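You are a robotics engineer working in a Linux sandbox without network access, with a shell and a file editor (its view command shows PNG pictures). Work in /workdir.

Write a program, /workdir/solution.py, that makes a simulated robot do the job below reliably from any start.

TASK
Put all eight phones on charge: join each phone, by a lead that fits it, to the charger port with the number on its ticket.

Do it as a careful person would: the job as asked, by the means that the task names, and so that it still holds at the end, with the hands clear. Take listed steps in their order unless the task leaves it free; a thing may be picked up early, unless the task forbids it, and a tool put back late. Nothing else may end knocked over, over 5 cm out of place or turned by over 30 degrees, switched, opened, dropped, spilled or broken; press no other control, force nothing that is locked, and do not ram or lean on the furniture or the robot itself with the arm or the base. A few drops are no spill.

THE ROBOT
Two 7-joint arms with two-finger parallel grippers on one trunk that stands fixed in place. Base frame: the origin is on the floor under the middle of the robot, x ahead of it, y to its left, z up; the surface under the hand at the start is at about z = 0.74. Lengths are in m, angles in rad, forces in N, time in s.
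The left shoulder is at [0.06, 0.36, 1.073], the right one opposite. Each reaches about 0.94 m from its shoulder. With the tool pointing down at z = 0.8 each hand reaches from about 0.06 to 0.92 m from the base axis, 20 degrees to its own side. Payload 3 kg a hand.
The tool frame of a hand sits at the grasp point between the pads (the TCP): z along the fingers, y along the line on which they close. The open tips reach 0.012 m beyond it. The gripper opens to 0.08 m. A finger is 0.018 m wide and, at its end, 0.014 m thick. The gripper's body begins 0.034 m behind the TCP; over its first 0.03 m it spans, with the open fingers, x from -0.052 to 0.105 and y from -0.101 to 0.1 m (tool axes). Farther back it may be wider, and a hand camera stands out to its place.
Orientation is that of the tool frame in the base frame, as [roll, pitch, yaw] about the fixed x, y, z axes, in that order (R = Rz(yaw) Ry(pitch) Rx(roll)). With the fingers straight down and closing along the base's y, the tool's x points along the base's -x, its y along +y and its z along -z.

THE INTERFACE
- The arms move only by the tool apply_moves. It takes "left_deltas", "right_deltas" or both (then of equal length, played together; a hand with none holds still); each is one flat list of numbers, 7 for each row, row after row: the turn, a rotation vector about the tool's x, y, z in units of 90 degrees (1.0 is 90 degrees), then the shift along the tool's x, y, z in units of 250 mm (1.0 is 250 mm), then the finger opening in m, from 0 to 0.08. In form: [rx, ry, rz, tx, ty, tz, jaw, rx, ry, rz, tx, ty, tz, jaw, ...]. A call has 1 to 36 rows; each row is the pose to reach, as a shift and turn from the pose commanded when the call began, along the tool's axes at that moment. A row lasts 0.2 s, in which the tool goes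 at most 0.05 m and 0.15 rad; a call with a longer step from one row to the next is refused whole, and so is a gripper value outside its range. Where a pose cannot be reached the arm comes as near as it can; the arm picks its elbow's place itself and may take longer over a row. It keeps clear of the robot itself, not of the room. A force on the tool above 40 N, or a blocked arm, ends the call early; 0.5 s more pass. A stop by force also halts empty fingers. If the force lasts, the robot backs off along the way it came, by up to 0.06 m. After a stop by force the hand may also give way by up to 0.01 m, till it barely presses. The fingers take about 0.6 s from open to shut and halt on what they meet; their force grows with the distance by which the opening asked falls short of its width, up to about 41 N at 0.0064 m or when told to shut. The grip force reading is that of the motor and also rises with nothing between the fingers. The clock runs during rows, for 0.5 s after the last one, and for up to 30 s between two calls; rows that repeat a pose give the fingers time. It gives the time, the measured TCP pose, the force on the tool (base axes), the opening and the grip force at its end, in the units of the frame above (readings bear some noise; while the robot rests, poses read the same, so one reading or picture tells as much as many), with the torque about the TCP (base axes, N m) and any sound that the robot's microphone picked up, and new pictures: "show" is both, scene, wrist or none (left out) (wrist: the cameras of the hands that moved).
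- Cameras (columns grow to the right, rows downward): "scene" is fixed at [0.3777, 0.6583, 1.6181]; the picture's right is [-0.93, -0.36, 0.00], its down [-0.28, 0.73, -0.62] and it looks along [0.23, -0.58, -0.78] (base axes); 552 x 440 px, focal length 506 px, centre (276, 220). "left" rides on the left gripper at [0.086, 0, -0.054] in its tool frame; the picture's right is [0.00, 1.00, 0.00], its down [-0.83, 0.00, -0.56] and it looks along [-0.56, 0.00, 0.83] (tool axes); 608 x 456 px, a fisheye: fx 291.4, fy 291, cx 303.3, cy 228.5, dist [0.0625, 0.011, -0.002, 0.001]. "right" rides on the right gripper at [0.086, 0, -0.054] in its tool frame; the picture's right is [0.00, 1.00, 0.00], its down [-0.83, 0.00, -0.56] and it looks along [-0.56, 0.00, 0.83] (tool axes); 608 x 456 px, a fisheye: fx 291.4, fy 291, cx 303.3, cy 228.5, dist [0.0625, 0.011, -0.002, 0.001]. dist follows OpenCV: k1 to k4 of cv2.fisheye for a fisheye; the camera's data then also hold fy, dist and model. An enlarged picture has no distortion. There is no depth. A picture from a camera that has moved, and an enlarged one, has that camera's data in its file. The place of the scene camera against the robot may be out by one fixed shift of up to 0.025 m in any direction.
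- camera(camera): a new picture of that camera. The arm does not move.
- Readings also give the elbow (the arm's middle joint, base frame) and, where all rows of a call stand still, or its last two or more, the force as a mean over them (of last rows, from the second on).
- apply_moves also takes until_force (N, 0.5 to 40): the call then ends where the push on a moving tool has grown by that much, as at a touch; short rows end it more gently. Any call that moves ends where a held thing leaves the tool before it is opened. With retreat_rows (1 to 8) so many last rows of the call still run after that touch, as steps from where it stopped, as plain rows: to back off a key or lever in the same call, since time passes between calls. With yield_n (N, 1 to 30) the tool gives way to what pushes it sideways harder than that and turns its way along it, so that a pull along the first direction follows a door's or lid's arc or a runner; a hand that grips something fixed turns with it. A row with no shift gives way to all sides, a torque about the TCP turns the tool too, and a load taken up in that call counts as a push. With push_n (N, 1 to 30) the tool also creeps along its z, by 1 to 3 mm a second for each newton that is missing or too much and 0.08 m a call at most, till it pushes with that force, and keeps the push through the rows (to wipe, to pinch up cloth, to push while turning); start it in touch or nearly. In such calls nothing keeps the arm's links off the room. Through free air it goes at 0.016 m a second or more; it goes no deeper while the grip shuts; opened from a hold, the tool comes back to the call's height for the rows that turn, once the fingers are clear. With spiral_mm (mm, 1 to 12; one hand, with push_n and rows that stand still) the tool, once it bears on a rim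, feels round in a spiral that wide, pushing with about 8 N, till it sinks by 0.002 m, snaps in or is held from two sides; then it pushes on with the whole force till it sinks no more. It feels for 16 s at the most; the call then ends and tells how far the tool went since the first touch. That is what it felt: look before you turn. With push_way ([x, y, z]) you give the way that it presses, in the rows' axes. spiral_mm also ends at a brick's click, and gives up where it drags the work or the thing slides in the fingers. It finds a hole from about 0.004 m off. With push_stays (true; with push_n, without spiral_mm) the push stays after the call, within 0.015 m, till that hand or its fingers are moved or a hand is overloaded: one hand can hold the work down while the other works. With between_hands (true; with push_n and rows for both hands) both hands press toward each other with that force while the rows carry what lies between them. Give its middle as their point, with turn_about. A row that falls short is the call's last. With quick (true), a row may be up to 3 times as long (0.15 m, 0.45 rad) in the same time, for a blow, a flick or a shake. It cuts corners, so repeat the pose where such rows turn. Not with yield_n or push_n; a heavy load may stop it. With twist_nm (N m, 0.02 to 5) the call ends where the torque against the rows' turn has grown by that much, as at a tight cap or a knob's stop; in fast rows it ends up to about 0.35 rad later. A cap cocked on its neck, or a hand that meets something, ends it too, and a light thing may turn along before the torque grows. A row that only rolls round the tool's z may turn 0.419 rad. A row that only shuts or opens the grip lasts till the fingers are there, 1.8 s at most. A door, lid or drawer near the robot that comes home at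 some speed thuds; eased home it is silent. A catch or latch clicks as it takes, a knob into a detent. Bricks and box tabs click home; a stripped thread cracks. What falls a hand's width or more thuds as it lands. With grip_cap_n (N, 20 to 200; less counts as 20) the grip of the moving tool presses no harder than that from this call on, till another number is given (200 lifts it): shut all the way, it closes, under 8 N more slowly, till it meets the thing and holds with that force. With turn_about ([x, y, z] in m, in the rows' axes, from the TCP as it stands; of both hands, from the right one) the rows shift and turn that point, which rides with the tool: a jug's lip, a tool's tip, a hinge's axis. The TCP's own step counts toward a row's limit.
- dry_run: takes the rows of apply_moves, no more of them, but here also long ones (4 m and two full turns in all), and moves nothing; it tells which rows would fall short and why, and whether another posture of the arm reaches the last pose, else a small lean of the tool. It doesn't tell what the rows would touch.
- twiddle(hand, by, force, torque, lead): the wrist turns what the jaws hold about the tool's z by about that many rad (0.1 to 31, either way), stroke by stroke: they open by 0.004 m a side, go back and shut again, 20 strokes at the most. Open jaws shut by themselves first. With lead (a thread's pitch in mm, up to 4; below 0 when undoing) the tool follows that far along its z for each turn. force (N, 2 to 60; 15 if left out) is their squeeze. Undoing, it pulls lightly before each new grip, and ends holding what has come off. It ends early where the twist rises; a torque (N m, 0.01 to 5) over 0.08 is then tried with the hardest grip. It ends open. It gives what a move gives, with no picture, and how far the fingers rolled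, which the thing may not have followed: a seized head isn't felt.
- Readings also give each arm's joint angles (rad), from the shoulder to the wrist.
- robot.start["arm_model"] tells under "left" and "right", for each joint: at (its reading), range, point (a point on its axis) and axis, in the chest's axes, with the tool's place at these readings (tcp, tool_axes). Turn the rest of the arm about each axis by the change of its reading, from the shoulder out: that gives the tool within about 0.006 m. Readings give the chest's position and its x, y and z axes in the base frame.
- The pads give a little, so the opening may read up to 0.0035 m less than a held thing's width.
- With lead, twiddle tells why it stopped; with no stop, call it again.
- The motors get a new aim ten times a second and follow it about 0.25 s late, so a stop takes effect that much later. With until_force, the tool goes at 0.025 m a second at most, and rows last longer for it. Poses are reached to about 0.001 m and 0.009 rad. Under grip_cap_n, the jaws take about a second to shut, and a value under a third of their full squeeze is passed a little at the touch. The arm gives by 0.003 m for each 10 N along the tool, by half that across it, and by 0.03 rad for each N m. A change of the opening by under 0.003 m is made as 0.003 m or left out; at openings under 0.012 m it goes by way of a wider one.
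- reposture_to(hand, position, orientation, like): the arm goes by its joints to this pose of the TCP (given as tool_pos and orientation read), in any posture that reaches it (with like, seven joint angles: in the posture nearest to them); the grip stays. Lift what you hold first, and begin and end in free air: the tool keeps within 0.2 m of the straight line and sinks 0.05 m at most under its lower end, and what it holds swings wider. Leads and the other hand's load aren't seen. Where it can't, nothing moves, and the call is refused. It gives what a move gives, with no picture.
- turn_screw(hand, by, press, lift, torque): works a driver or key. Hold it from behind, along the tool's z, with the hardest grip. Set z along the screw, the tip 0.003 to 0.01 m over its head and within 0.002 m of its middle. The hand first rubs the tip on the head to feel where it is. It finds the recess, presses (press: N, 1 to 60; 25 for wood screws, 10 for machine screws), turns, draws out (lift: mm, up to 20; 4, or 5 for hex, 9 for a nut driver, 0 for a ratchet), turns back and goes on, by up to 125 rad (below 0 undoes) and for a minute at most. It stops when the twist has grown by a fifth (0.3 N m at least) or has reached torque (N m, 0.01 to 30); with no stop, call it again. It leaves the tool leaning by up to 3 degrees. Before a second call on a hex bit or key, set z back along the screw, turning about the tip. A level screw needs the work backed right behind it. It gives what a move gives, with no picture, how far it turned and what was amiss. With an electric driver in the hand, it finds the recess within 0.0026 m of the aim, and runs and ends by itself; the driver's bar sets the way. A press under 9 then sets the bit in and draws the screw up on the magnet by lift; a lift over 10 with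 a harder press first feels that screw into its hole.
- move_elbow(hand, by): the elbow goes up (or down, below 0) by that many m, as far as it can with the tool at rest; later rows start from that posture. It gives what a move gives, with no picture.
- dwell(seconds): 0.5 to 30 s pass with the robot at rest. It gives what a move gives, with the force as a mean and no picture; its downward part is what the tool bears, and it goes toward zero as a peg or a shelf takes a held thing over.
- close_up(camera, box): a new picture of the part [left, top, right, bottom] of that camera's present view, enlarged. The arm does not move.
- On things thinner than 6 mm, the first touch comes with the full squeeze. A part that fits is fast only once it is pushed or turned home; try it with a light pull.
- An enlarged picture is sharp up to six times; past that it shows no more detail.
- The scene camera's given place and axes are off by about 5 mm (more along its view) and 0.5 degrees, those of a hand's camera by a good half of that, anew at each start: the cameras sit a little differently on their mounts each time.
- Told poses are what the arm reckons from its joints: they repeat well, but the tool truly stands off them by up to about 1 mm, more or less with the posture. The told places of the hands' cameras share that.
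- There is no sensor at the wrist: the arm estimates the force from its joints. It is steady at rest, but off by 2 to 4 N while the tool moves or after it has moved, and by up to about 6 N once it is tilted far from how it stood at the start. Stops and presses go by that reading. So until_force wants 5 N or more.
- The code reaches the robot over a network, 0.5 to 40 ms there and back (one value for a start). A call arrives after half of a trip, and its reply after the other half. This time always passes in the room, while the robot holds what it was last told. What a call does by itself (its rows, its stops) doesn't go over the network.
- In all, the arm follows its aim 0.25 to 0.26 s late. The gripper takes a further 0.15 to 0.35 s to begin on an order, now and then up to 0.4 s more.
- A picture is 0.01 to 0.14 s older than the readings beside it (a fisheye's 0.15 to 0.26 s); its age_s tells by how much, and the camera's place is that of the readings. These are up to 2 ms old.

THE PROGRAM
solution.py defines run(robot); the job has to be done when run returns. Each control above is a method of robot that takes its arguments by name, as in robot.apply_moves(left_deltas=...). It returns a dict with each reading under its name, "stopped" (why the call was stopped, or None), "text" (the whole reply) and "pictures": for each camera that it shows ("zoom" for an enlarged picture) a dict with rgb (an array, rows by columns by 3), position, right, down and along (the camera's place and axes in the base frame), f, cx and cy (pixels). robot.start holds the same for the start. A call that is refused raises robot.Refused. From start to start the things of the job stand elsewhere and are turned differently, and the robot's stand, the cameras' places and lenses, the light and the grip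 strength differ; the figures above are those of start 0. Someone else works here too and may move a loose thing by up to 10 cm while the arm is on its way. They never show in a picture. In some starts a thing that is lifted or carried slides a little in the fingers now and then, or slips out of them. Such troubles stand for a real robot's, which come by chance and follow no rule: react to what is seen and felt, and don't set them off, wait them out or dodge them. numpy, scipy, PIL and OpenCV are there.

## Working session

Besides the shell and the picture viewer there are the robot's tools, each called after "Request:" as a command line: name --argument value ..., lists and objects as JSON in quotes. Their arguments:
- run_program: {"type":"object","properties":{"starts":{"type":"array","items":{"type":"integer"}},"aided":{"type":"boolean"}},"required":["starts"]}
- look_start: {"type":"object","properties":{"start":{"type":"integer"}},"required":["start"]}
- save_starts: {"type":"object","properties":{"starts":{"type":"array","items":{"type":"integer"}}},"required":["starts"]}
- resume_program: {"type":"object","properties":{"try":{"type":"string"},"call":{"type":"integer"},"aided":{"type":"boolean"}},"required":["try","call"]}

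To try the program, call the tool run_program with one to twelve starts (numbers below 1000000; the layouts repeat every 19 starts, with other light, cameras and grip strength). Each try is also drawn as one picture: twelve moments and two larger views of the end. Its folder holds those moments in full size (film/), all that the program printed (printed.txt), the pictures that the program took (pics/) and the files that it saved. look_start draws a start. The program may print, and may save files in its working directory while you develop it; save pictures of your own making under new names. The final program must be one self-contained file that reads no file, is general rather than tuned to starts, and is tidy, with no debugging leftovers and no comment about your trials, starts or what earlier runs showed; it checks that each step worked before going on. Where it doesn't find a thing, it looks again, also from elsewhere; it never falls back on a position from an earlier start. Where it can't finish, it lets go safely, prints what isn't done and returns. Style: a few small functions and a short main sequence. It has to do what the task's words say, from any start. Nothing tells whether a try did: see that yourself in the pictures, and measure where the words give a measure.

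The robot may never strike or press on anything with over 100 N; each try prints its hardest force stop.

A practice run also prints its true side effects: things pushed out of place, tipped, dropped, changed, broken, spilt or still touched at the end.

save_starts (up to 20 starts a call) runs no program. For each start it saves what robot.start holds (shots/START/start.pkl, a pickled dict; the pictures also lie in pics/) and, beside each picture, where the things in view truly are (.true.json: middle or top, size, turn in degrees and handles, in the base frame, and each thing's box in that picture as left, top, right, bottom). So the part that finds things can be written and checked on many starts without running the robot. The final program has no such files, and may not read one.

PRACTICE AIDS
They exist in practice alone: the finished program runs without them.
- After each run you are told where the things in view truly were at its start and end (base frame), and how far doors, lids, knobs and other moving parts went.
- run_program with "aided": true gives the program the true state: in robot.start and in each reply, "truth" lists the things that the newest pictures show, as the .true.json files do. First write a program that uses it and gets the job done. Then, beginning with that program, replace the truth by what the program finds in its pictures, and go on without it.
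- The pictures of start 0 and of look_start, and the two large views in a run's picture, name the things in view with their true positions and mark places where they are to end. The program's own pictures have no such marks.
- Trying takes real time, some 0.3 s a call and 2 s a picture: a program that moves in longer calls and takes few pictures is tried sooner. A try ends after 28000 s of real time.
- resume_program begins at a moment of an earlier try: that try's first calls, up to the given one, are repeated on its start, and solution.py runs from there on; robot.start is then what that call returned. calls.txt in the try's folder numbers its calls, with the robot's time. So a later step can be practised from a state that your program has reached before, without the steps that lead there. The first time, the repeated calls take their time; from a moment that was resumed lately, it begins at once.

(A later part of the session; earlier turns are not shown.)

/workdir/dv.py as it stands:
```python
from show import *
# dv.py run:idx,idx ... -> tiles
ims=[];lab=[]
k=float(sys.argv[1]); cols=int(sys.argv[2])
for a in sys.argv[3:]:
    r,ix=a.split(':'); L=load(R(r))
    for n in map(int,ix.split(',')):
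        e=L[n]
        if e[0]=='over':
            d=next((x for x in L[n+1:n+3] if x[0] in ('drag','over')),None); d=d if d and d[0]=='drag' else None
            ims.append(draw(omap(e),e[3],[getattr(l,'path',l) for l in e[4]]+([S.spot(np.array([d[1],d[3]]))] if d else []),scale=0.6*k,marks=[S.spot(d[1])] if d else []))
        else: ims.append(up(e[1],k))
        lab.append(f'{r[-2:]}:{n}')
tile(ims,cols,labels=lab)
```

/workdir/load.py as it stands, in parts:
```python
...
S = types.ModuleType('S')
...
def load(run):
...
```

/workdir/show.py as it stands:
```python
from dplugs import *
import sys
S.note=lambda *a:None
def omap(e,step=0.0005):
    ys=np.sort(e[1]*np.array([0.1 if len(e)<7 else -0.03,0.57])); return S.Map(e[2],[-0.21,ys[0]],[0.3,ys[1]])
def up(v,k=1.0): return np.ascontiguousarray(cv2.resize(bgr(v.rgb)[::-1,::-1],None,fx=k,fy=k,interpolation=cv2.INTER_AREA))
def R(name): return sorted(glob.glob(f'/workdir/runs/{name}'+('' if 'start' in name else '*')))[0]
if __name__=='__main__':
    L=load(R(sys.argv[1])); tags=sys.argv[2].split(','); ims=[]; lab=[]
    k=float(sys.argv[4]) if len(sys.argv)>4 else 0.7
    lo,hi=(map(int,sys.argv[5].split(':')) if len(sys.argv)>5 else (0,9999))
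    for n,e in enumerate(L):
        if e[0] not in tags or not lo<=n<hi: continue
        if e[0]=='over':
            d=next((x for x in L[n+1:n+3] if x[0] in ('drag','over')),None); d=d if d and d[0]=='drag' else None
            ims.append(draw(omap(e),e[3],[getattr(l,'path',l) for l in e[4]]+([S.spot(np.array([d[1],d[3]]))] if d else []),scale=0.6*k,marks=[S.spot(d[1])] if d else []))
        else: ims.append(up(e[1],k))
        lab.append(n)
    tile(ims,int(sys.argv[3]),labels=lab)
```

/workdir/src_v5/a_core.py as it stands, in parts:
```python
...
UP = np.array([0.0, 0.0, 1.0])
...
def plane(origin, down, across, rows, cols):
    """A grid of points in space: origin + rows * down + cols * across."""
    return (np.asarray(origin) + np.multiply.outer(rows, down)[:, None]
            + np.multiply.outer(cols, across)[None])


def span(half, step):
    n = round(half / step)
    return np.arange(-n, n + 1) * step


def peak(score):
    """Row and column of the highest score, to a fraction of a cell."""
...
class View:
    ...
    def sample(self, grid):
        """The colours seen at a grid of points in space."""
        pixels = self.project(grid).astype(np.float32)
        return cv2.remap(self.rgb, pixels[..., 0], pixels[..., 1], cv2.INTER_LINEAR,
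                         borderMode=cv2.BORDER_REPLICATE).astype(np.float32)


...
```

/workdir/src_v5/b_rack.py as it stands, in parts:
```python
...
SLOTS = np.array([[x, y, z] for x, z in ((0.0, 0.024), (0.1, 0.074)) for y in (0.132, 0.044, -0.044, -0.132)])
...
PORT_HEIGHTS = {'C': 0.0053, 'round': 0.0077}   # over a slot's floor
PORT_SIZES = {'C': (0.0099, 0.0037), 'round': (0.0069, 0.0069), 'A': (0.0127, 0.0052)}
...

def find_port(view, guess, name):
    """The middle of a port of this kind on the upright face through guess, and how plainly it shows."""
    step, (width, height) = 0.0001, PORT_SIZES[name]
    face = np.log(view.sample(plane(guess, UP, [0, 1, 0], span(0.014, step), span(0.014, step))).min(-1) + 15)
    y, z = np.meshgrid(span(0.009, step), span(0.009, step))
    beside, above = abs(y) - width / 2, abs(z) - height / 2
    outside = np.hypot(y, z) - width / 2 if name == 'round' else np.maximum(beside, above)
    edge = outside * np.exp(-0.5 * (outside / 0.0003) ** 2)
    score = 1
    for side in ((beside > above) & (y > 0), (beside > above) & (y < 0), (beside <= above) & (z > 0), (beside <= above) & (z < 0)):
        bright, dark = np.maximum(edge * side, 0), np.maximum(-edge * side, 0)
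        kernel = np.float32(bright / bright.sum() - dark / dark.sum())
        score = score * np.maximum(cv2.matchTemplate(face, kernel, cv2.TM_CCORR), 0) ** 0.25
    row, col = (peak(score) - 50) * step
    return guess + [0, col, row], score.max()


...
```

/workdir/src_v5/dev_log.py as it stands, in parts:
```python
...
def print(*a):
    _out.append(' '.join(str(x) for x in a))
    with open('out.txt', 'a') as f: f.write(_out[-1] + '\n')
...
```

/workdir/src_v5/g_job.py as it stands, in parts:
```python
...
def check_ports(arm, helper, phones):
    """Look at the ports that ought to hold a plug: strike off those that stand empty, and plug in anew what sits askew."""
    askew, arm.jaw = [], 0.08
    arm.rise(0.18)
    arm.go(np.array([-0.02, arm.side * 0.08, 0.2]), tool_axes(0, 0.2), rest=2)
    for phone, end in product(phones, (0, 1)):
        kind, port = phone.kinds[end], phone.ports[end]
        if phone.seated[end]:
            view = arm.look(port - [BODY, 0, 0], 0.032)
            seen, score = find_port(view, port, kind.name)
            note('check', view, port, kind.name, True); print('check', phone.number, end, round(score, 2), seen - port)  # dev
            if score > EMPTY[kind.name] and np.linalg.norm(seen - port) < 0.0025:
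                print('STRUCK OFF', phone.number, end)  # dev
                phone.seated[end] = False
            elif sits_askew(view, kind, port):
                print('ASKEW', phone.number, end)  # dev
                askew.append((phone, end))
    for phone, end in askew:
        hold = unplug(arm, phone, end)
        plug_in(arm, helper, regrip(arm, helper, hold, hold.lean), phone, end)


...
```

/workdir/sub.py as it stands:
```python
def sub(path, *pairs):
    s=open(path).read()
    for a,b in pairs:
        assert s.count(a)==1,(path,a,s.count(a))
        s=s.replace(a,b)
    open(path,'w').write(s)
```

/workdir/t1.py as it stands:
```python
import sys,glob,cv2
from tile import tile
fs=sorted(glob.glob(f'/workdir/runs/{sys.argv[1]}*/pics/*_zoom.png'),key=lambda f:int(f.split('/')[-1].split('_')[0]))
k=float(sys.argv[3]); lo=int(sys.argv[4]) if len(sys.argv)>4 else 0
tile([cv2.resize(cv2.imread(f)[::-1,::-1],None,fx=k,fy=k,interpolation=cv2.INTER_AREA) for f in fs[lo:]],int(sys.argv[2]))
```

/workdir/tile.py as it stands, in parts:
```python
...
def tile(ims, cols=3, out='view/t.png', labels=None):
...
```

View /workdir/view/t.png

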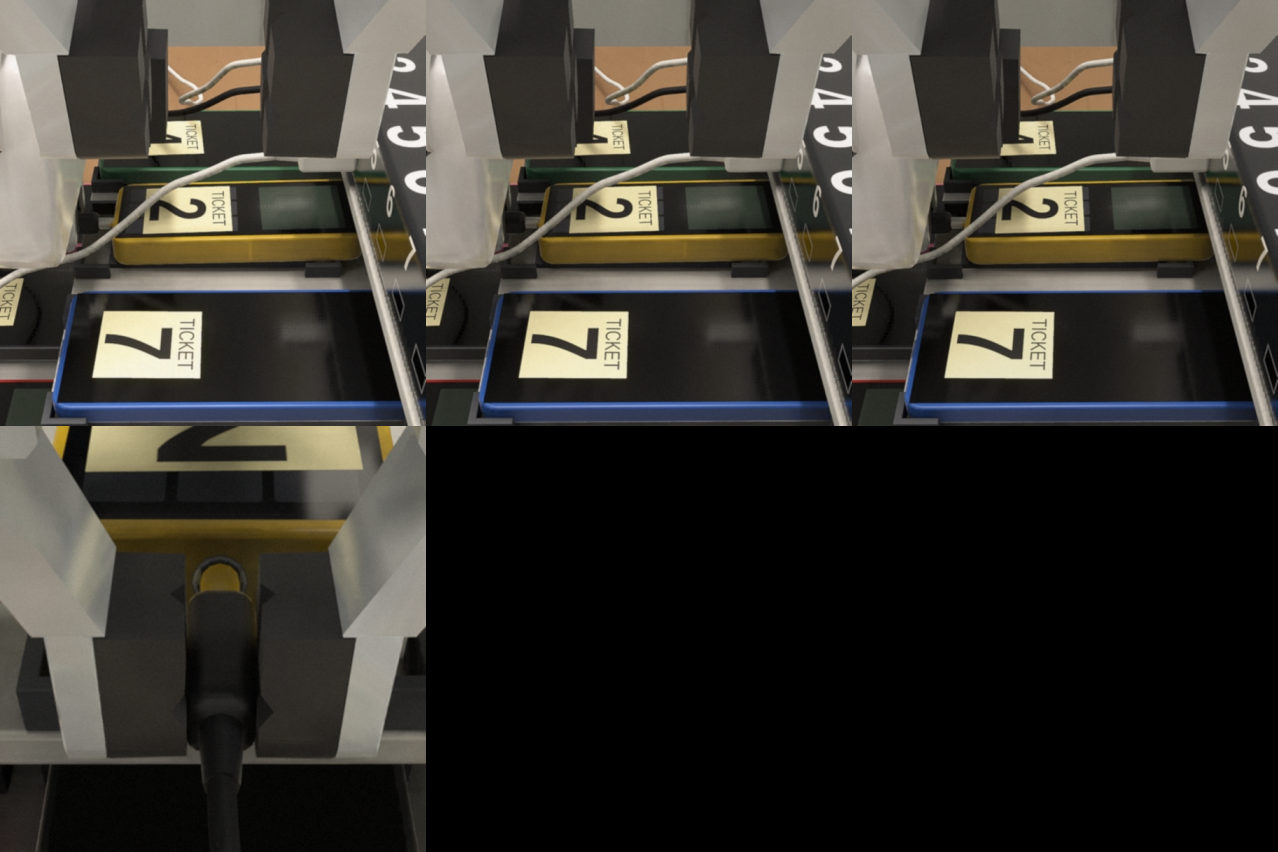

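```bash
cd /workdir
sed -n 1,30p cal_all.py; python - <<'E'
from show import *
from sub import sub
sub('src/b_rack.py',
('''def find_port(view, guess, name):
    """The middle of a port of this kind on the upright face through guess, and how plainly it shows."""
    step, (width, height) = 0.0001, PORT_SIZES[name]
    face = np.log(view.sample(plane(guess, UP, [0, 1, 0], span(0.014, step), span(0.014, step))).min(-1) + 15)
''','''def find_port(view, guess, name, within=0.002):
    """The middle of a port of this kind on the upright face through guess, and how plainly it shows."""
    step, (width, height) = 0.0001, PORT_SIZES[name]
    face = np.log(view.sample(plane(guess, UP, [0, 1, 0], *[span(0.009 + within, step)] * 2)).min(-1) + 15)
'''),
("(peak(score) - 50) * step","peak(score) * step - within"))
sub('src/g_job.py',("seen, score = find_port(view, port, kind.name)","seen, score = find_port(view, port, kind.name, 0.005)"))
E
cat > dph.py <<'E'
from show import *
rows=[]
for r in sorted(glob.glob('/workdir/runs/02[068]_*')+glob.glob('/workdir/runs/030_*')):
    if not os.path.exists(r+'/log.pkl'): continue
    for e in load(r):
        if e[0]=='phone':
            f={n:S.find_port(e[1],S.SLOTS[e[2]]+h*S.UP,n) for n,h in S.PORT_HEIGHTS.items()}
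            n='round' if e[2] in (2,5) else 'C'
            rows.append([e[2] in (2,5),f['C'][1],f['round'][1],*(1e3*(f[n][0]-S.SLOTS[e[2]]-S.PORT_HEIGHTS[n]*S.UP))[1:]])
r=np.array(rows)
for k in (0,1):
    a=r[r[:,0]==k]; print(k,len(a)); print(np.percentile(a[:,1:],[0,2,10,50,90,98,100],axis=0).round(2).T); print('C-round',np.sort(a[:,1]-a[:,2])[[0,1,2,3,-4,-3,-2,-1]])
E
python dph.py
```

```text
from load import *
import json, time
out={}
for i in range(19):
    L=survey(i); _,v,score,origin,yaw=L[0]
    tickets=origin+(S.SLOTS+S.TICKET_AT)@S.turn(yaw).T
    sg=[]
    for e in L:
        if e[0]=='cal':
            for k,t in enumerate(tickets):
                c=S.ticket_corners(e[2],t,yaw)
                if c is not None: sg.append((int(e[1]=='right'),e[2],k,c))
    t0=time.time(); err,cor,res=S.fit_mounts(sg); mid=cor.mean(1)
    o=(mid-S.SLOTS).mean(0); yw=np.polyfit((S.SLOTS[:,1]),mid[:,0]-S.SLOTS[:,0],1)[0]
    print(i,round(score),len(sg),o,'yaw',round(-yw,4),'res',round(res*1e3,3),(err*1e3).round(1).ravel())
    if i in(0,5,12): print(((mid-S.SLOTS-o)*1e3).round(1).T)
    out[i]=(err,cor,o)
pickle.dump(out,open('cal_all.pkl','wb'))
0 108
[[ 0.32  0.37  0.44  0.71  1.05  1.11  1.14]
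 [ 0.    0.    0.05  0.14  0.31  0.33  0.35]
 [-0.77 -0.61 -0.41 -0.13  0.28  0.42  0.6 ]
 [-1.07 -0.99 -0.74 -0.05  0.43  0.62  0.73]]
C-round [0.2431 0.2734 0.2876 0.2882 0.8029 0.8116 0.8453 0.87  ]
1 36
[[ 0.    0.    0.    0.04  0.12  0.13  0.14]
 [ 0.    0.09  0.15  0.3   0.59  0.63  0.67]
 [-2.   -1.06 -0.62 -0.2   0.14  0.31  0.37]
 [-2.   -1.34 -0.53 -0.03  0.44  0.79  0.9 ]]
C-round [-0.562  -0.5462 -0.5138 -0.4822 -0.1233 -0.1141 -0.1017  0.    ]
```

```bash
cd /workdir; python - <<'E'
from show import *
d=pickle.load(open('cal_all.pkl','rb'))
z=np.array([(c.mean(1)-S.SLOTS)[:,2]-0.74 for e,c,o in d.values()])*1e3
print(z.mean(0).round(1), z.std(0).round(2)); print((z-np.median(z,axis=1,keepdims=True)).round(1)[:6])
E
python dv.py 0.45 8 030_start24:0,1,2,3,4,5,6,7 030_start27:0,1,2,3,4,5,6,7 2>&1 | tail -1
```

```text
[10.1 10.1 15.   9.9 10.  15.   9.9  9.8] [0.43 0.34 0.39 0.48 0.35 0.4  0.4  0.5 ]
[[ 0.2 -0.   5.  -0.1  0.   5.1 -0.  -0.1]
 [ 0.1 -0.   4.9 -0.1  0.   5.  -0.1 -0.1]
 [ 0.5  0.   5.1 -0.6 -0.   4.8 -0.5 -0.7]
 [ 0.2  0.   4.9 -0.3 -0.   5.  -0.1 -0.2]
 [ 0.3  0.1  5.1 -0.1 -0.4  4.8 -0.1 -0.5]
 [ 0.3  0.1  4.8 -0.8 -0.1  4.8 -0.4 -0.8]]
FileNotFoundError: [Errno 2] No such file or directory: '/workdir/runs/030_start27/log.pkl'
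```

View /workdir/view/t.png

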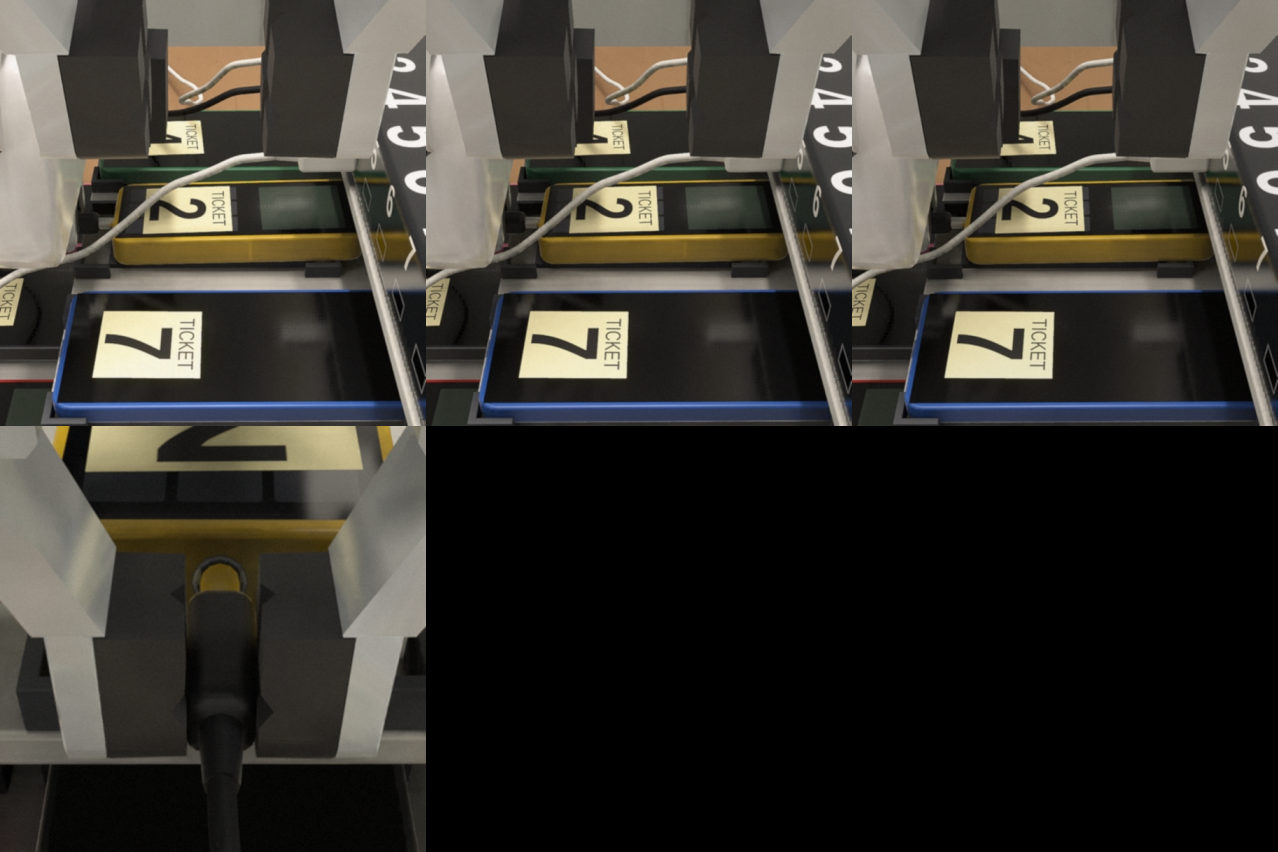

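```bash
cd /workdir; python dv.py 0.42 8 030_start24:0,1,2,3,4,5,6,7 030_start28:0,1,2,3,4,5,6,7 2>&1 | tail -1
```

```text
(no output)
```

View /workdir/view/t.png

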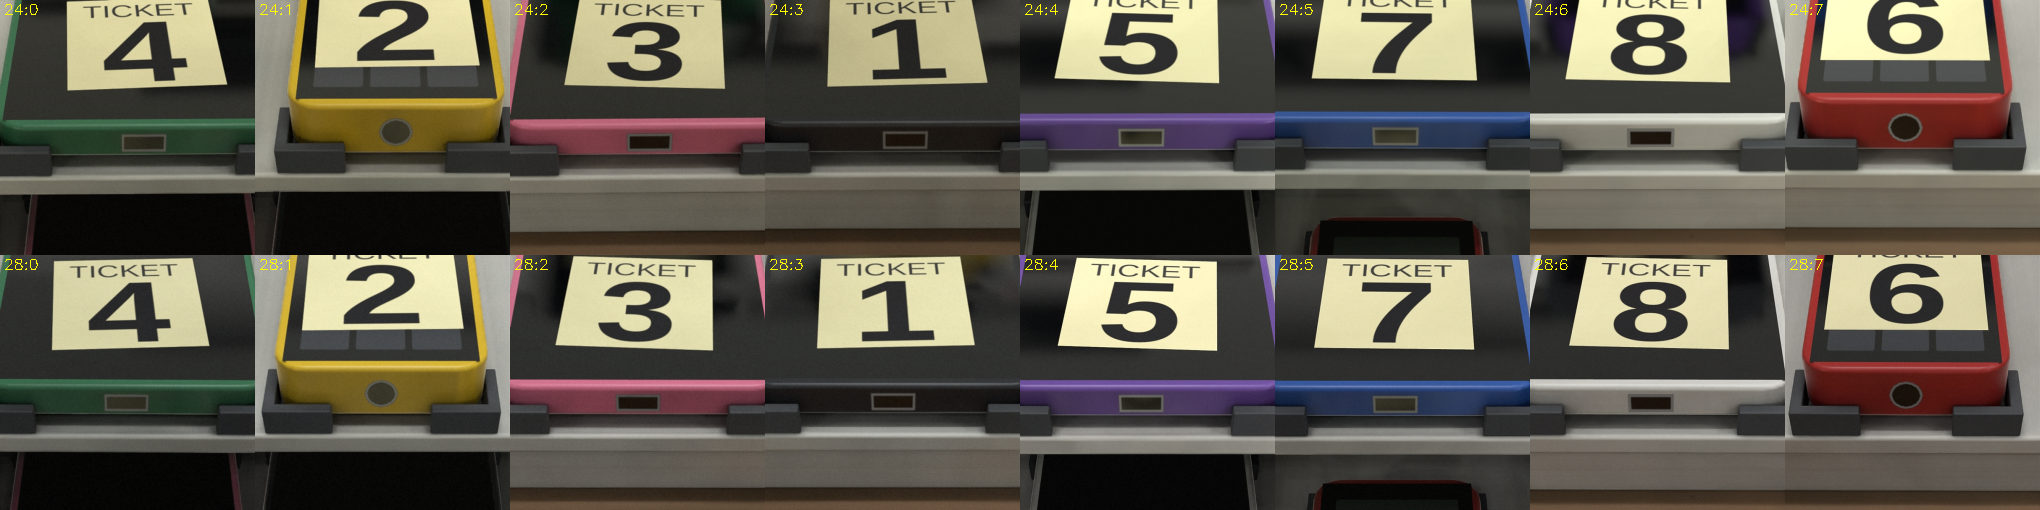

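```bash
cd /workdir; cat > dph2.py <<'E'
from show import *
UP,plane,span,peak,PORT_SIZES=S.UP,S.plane,S.span,S.peak,S.PORT_SIZES
def fp(view, guess, name, within=0.002, rim=0.0007, w=0.5):
    step, (width, height) = 0.0001, PORT_SIZES[name]
    face = np.log(view.sample(plane(guess, UP, [0, 1, 0], *[span(0.009 + within, step)] * 2)).min(-1) + 15)
    y, z = np.meshgrid(span(0.009, step), span(0.009, step))
    beside, above = abs(y) - width / 2, abs(z) - height / 2
    outside = np.hypot(y, z) - width / 2 if name == 'round' else np.maximum(beside, above)
    score = 1
    for side in ((beside > above) & (y > 0), (beside > above) & (y < 0), (beside <= above) & (z > 0), (beside <= above) & (z < 0)):
        bands = [np.float32(side * np.exp(-0.5 * ((outside - at) / 0.00018) ** 2)) for at in (-0.0004, rim / 2, rim + 0.0004)]
        inner, ring, outer = (cv2.matchTemplate(face, band / band.sum(), cv2.TM_CCORR) for band in bands)
        score = score * (np.maximum(ring - inner, 0) + w * np.maximum(ring - outer, 0)) ** 0.25
    row, col = peak(score) * step - within
    return guess + [0, col, row], score.max()
if __name__=='__main__':
  Ls=[load(r) for r in sorted(glob.glob('/workdir/runs/02[68]_*')+glob.glob('/workdir/runs/030_*')) if os.path.exists(r+'/log.pkl')]
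  pc=lambda a:np.percentile(a,[0,2,10,50,90,98,100],axis=0).round(2).T
  for rim,w in ((0.0007,0),(0.0007,0.5),(0.0006,1)):
    print('=====',rim,w); rows=[]; ch={'A':[],'C':[],'round':[]}
    for L in Ls:
      for e in L:
        if e[0]=='phone':
            f={n:fp(e[1],S.SLOTS[e[2]]+h*UP,n,rim=rim,w=w) for n,h in S.PORT_HEIGHTS.items()}
            n='round' if e[2] in (2,5) else 'C'
            rows.append([e[2] in (2,5),f['C'][1],f['round'][1],*(1e3*(f[n][0]-S.SLOTS[e[2]]-S.PORT_HEIGHTS[n]*UP))[1:]])
            e[1].__dict__.pop('rgb')
        if e[0]=='check': ch[e[3]].append(fp(e[1],e[2],e[3],0.0025,rim,w)[1]); e[1].__dict__.pop('rgb')
    r=np.array(rows)
    for k in (0,1): print(k); print(pc(r[r[:,0]==k][:,1:]))
    for k,v in ch.items(): print('plugged',k,len(v),pc(v))
E
python dph2.py
```

```text
===== 0.0007 0
0
[[ 0.37  0.41  0.48  0.78  1.13  1.17  1.19]
 [ 0.    0.    0.05  0.14  0.32  0.33  0.35]
 [-0.77 -0.55 -0.41 -0.12  0.32  0.43  0.6 ]
 [-1.06 -0.99 -0.77 -0.1   0.37  0.62  0.73]]
1
[[ 0.    0.    0.    0.06  0.13  0.14  0.14]
 [ 0.15  0.18  0.21  0.5   0.71  0.75  0.78]
 [-0.65 -0.65 -0.61 -0.2   0.14  0.32  0.37]
 [-1.05 -0.87 -0.51 -0.03  0.41  0.82  0.93]]
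plugged A 91 [0.   0.   0.   0.   0.   1.23 1.43]
plugged C 67 [0.   0.   0.   0.   0.13 0.22 0.44]
plugged round 20 [0.   0.   0.   0.02 0.14 0.69 0.7 ]
===== 0.0007 0.5
0
[[ 0.57  0.6   0.67  0.94  1.18  1.26  1.3 ]
 [ 0.06  0.07  0.1   0.17  0.34  0.37  0.39]
 [-0.78 -0.55 -0.41 -0.12  0.32  0.43  0.6 ]
 [-1.06 -0.98 -0.75 -0.08  0.38  0.63  0.75]]
1
[[ 0.04  0.05  0.05  0.08  0.14  0.16  0.17]
 [ 0.44  0.44  0.45  0.81  1.06  1.11  1.12]
 [-0.66 -0.65 -0.61 -0.21  0.14  0.32  0.38]
 [-1.05 -0.87 -0.51 -0.02  0.41  0.8   0.91]]
plugged A 91 [0.09 0.1  0.11 0.14 0.17 1.47 1.67]
plugged C 67 [0.07 0.07 0.11 0.18 0.23 0.46 0.65]
plugged round 20 [0.06 0.06 0.08 0.09 0.31 0.96 0.97]
===== 0.0006 1
0
[[ 0.78  0.81  0.88  1.09  1.52  1.66  1.72]
 [ 0.06  0.07  0.12  0.18  0.35  0.38  0.4 ]
 [-0.78 -0.55 -0.41 -0.12  0.32  0.43  0.61]
 [-1.07 -0.98 -0.75 -0.09  0.38  0.63  0.75]]
1
[[ 0.06  0.06  0.08  0.11  0.15  0.17  0.18]
 [ 0.74  0.75  0.79  1.22  1.53  1.57  1.58]
 [-0.65 -0.65 -0.61 -0.21  0.14  0.32  0.37]
 [-1.05 -0.87 -0.51 -0.02  0.41  0.81  0.91]]
plugged A 91 [0.14 0.15 0.18 0.26 0.29 1.33 1.52]
plugged C 67 [0.1  0.11 0.17 0.31 0.42 0.69 0.86]
plugged round 20 [0.11 0.12 0.12 0.16 0.46 1.3  1.3 ]
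```

```bash
cd /workdir; cat > dph3.py <<'E'
from dph2 import *
ims=[];lab=[]
for r in sorted(glob.glob('/workdir/runs/02[68]_*')+glob.glob('/workdir/runs/030_*')):
    if not os.path.exists(r+'/log.pkl'): continue
    for n,e in enumerate(load(r)):
        if e[0]=='check':
            s=fp(e[1],e[2],e[3],0.0025,0.0006,1)[1]
            if s>0.44: ims.append(up(e[1],0.4)); lab.append(f'{r[-11:]}:{n} {e[3]} {s:.2f}')
tile(ims,7,labels=lab)
E
python dph3.py
```

```text
(no output)
```

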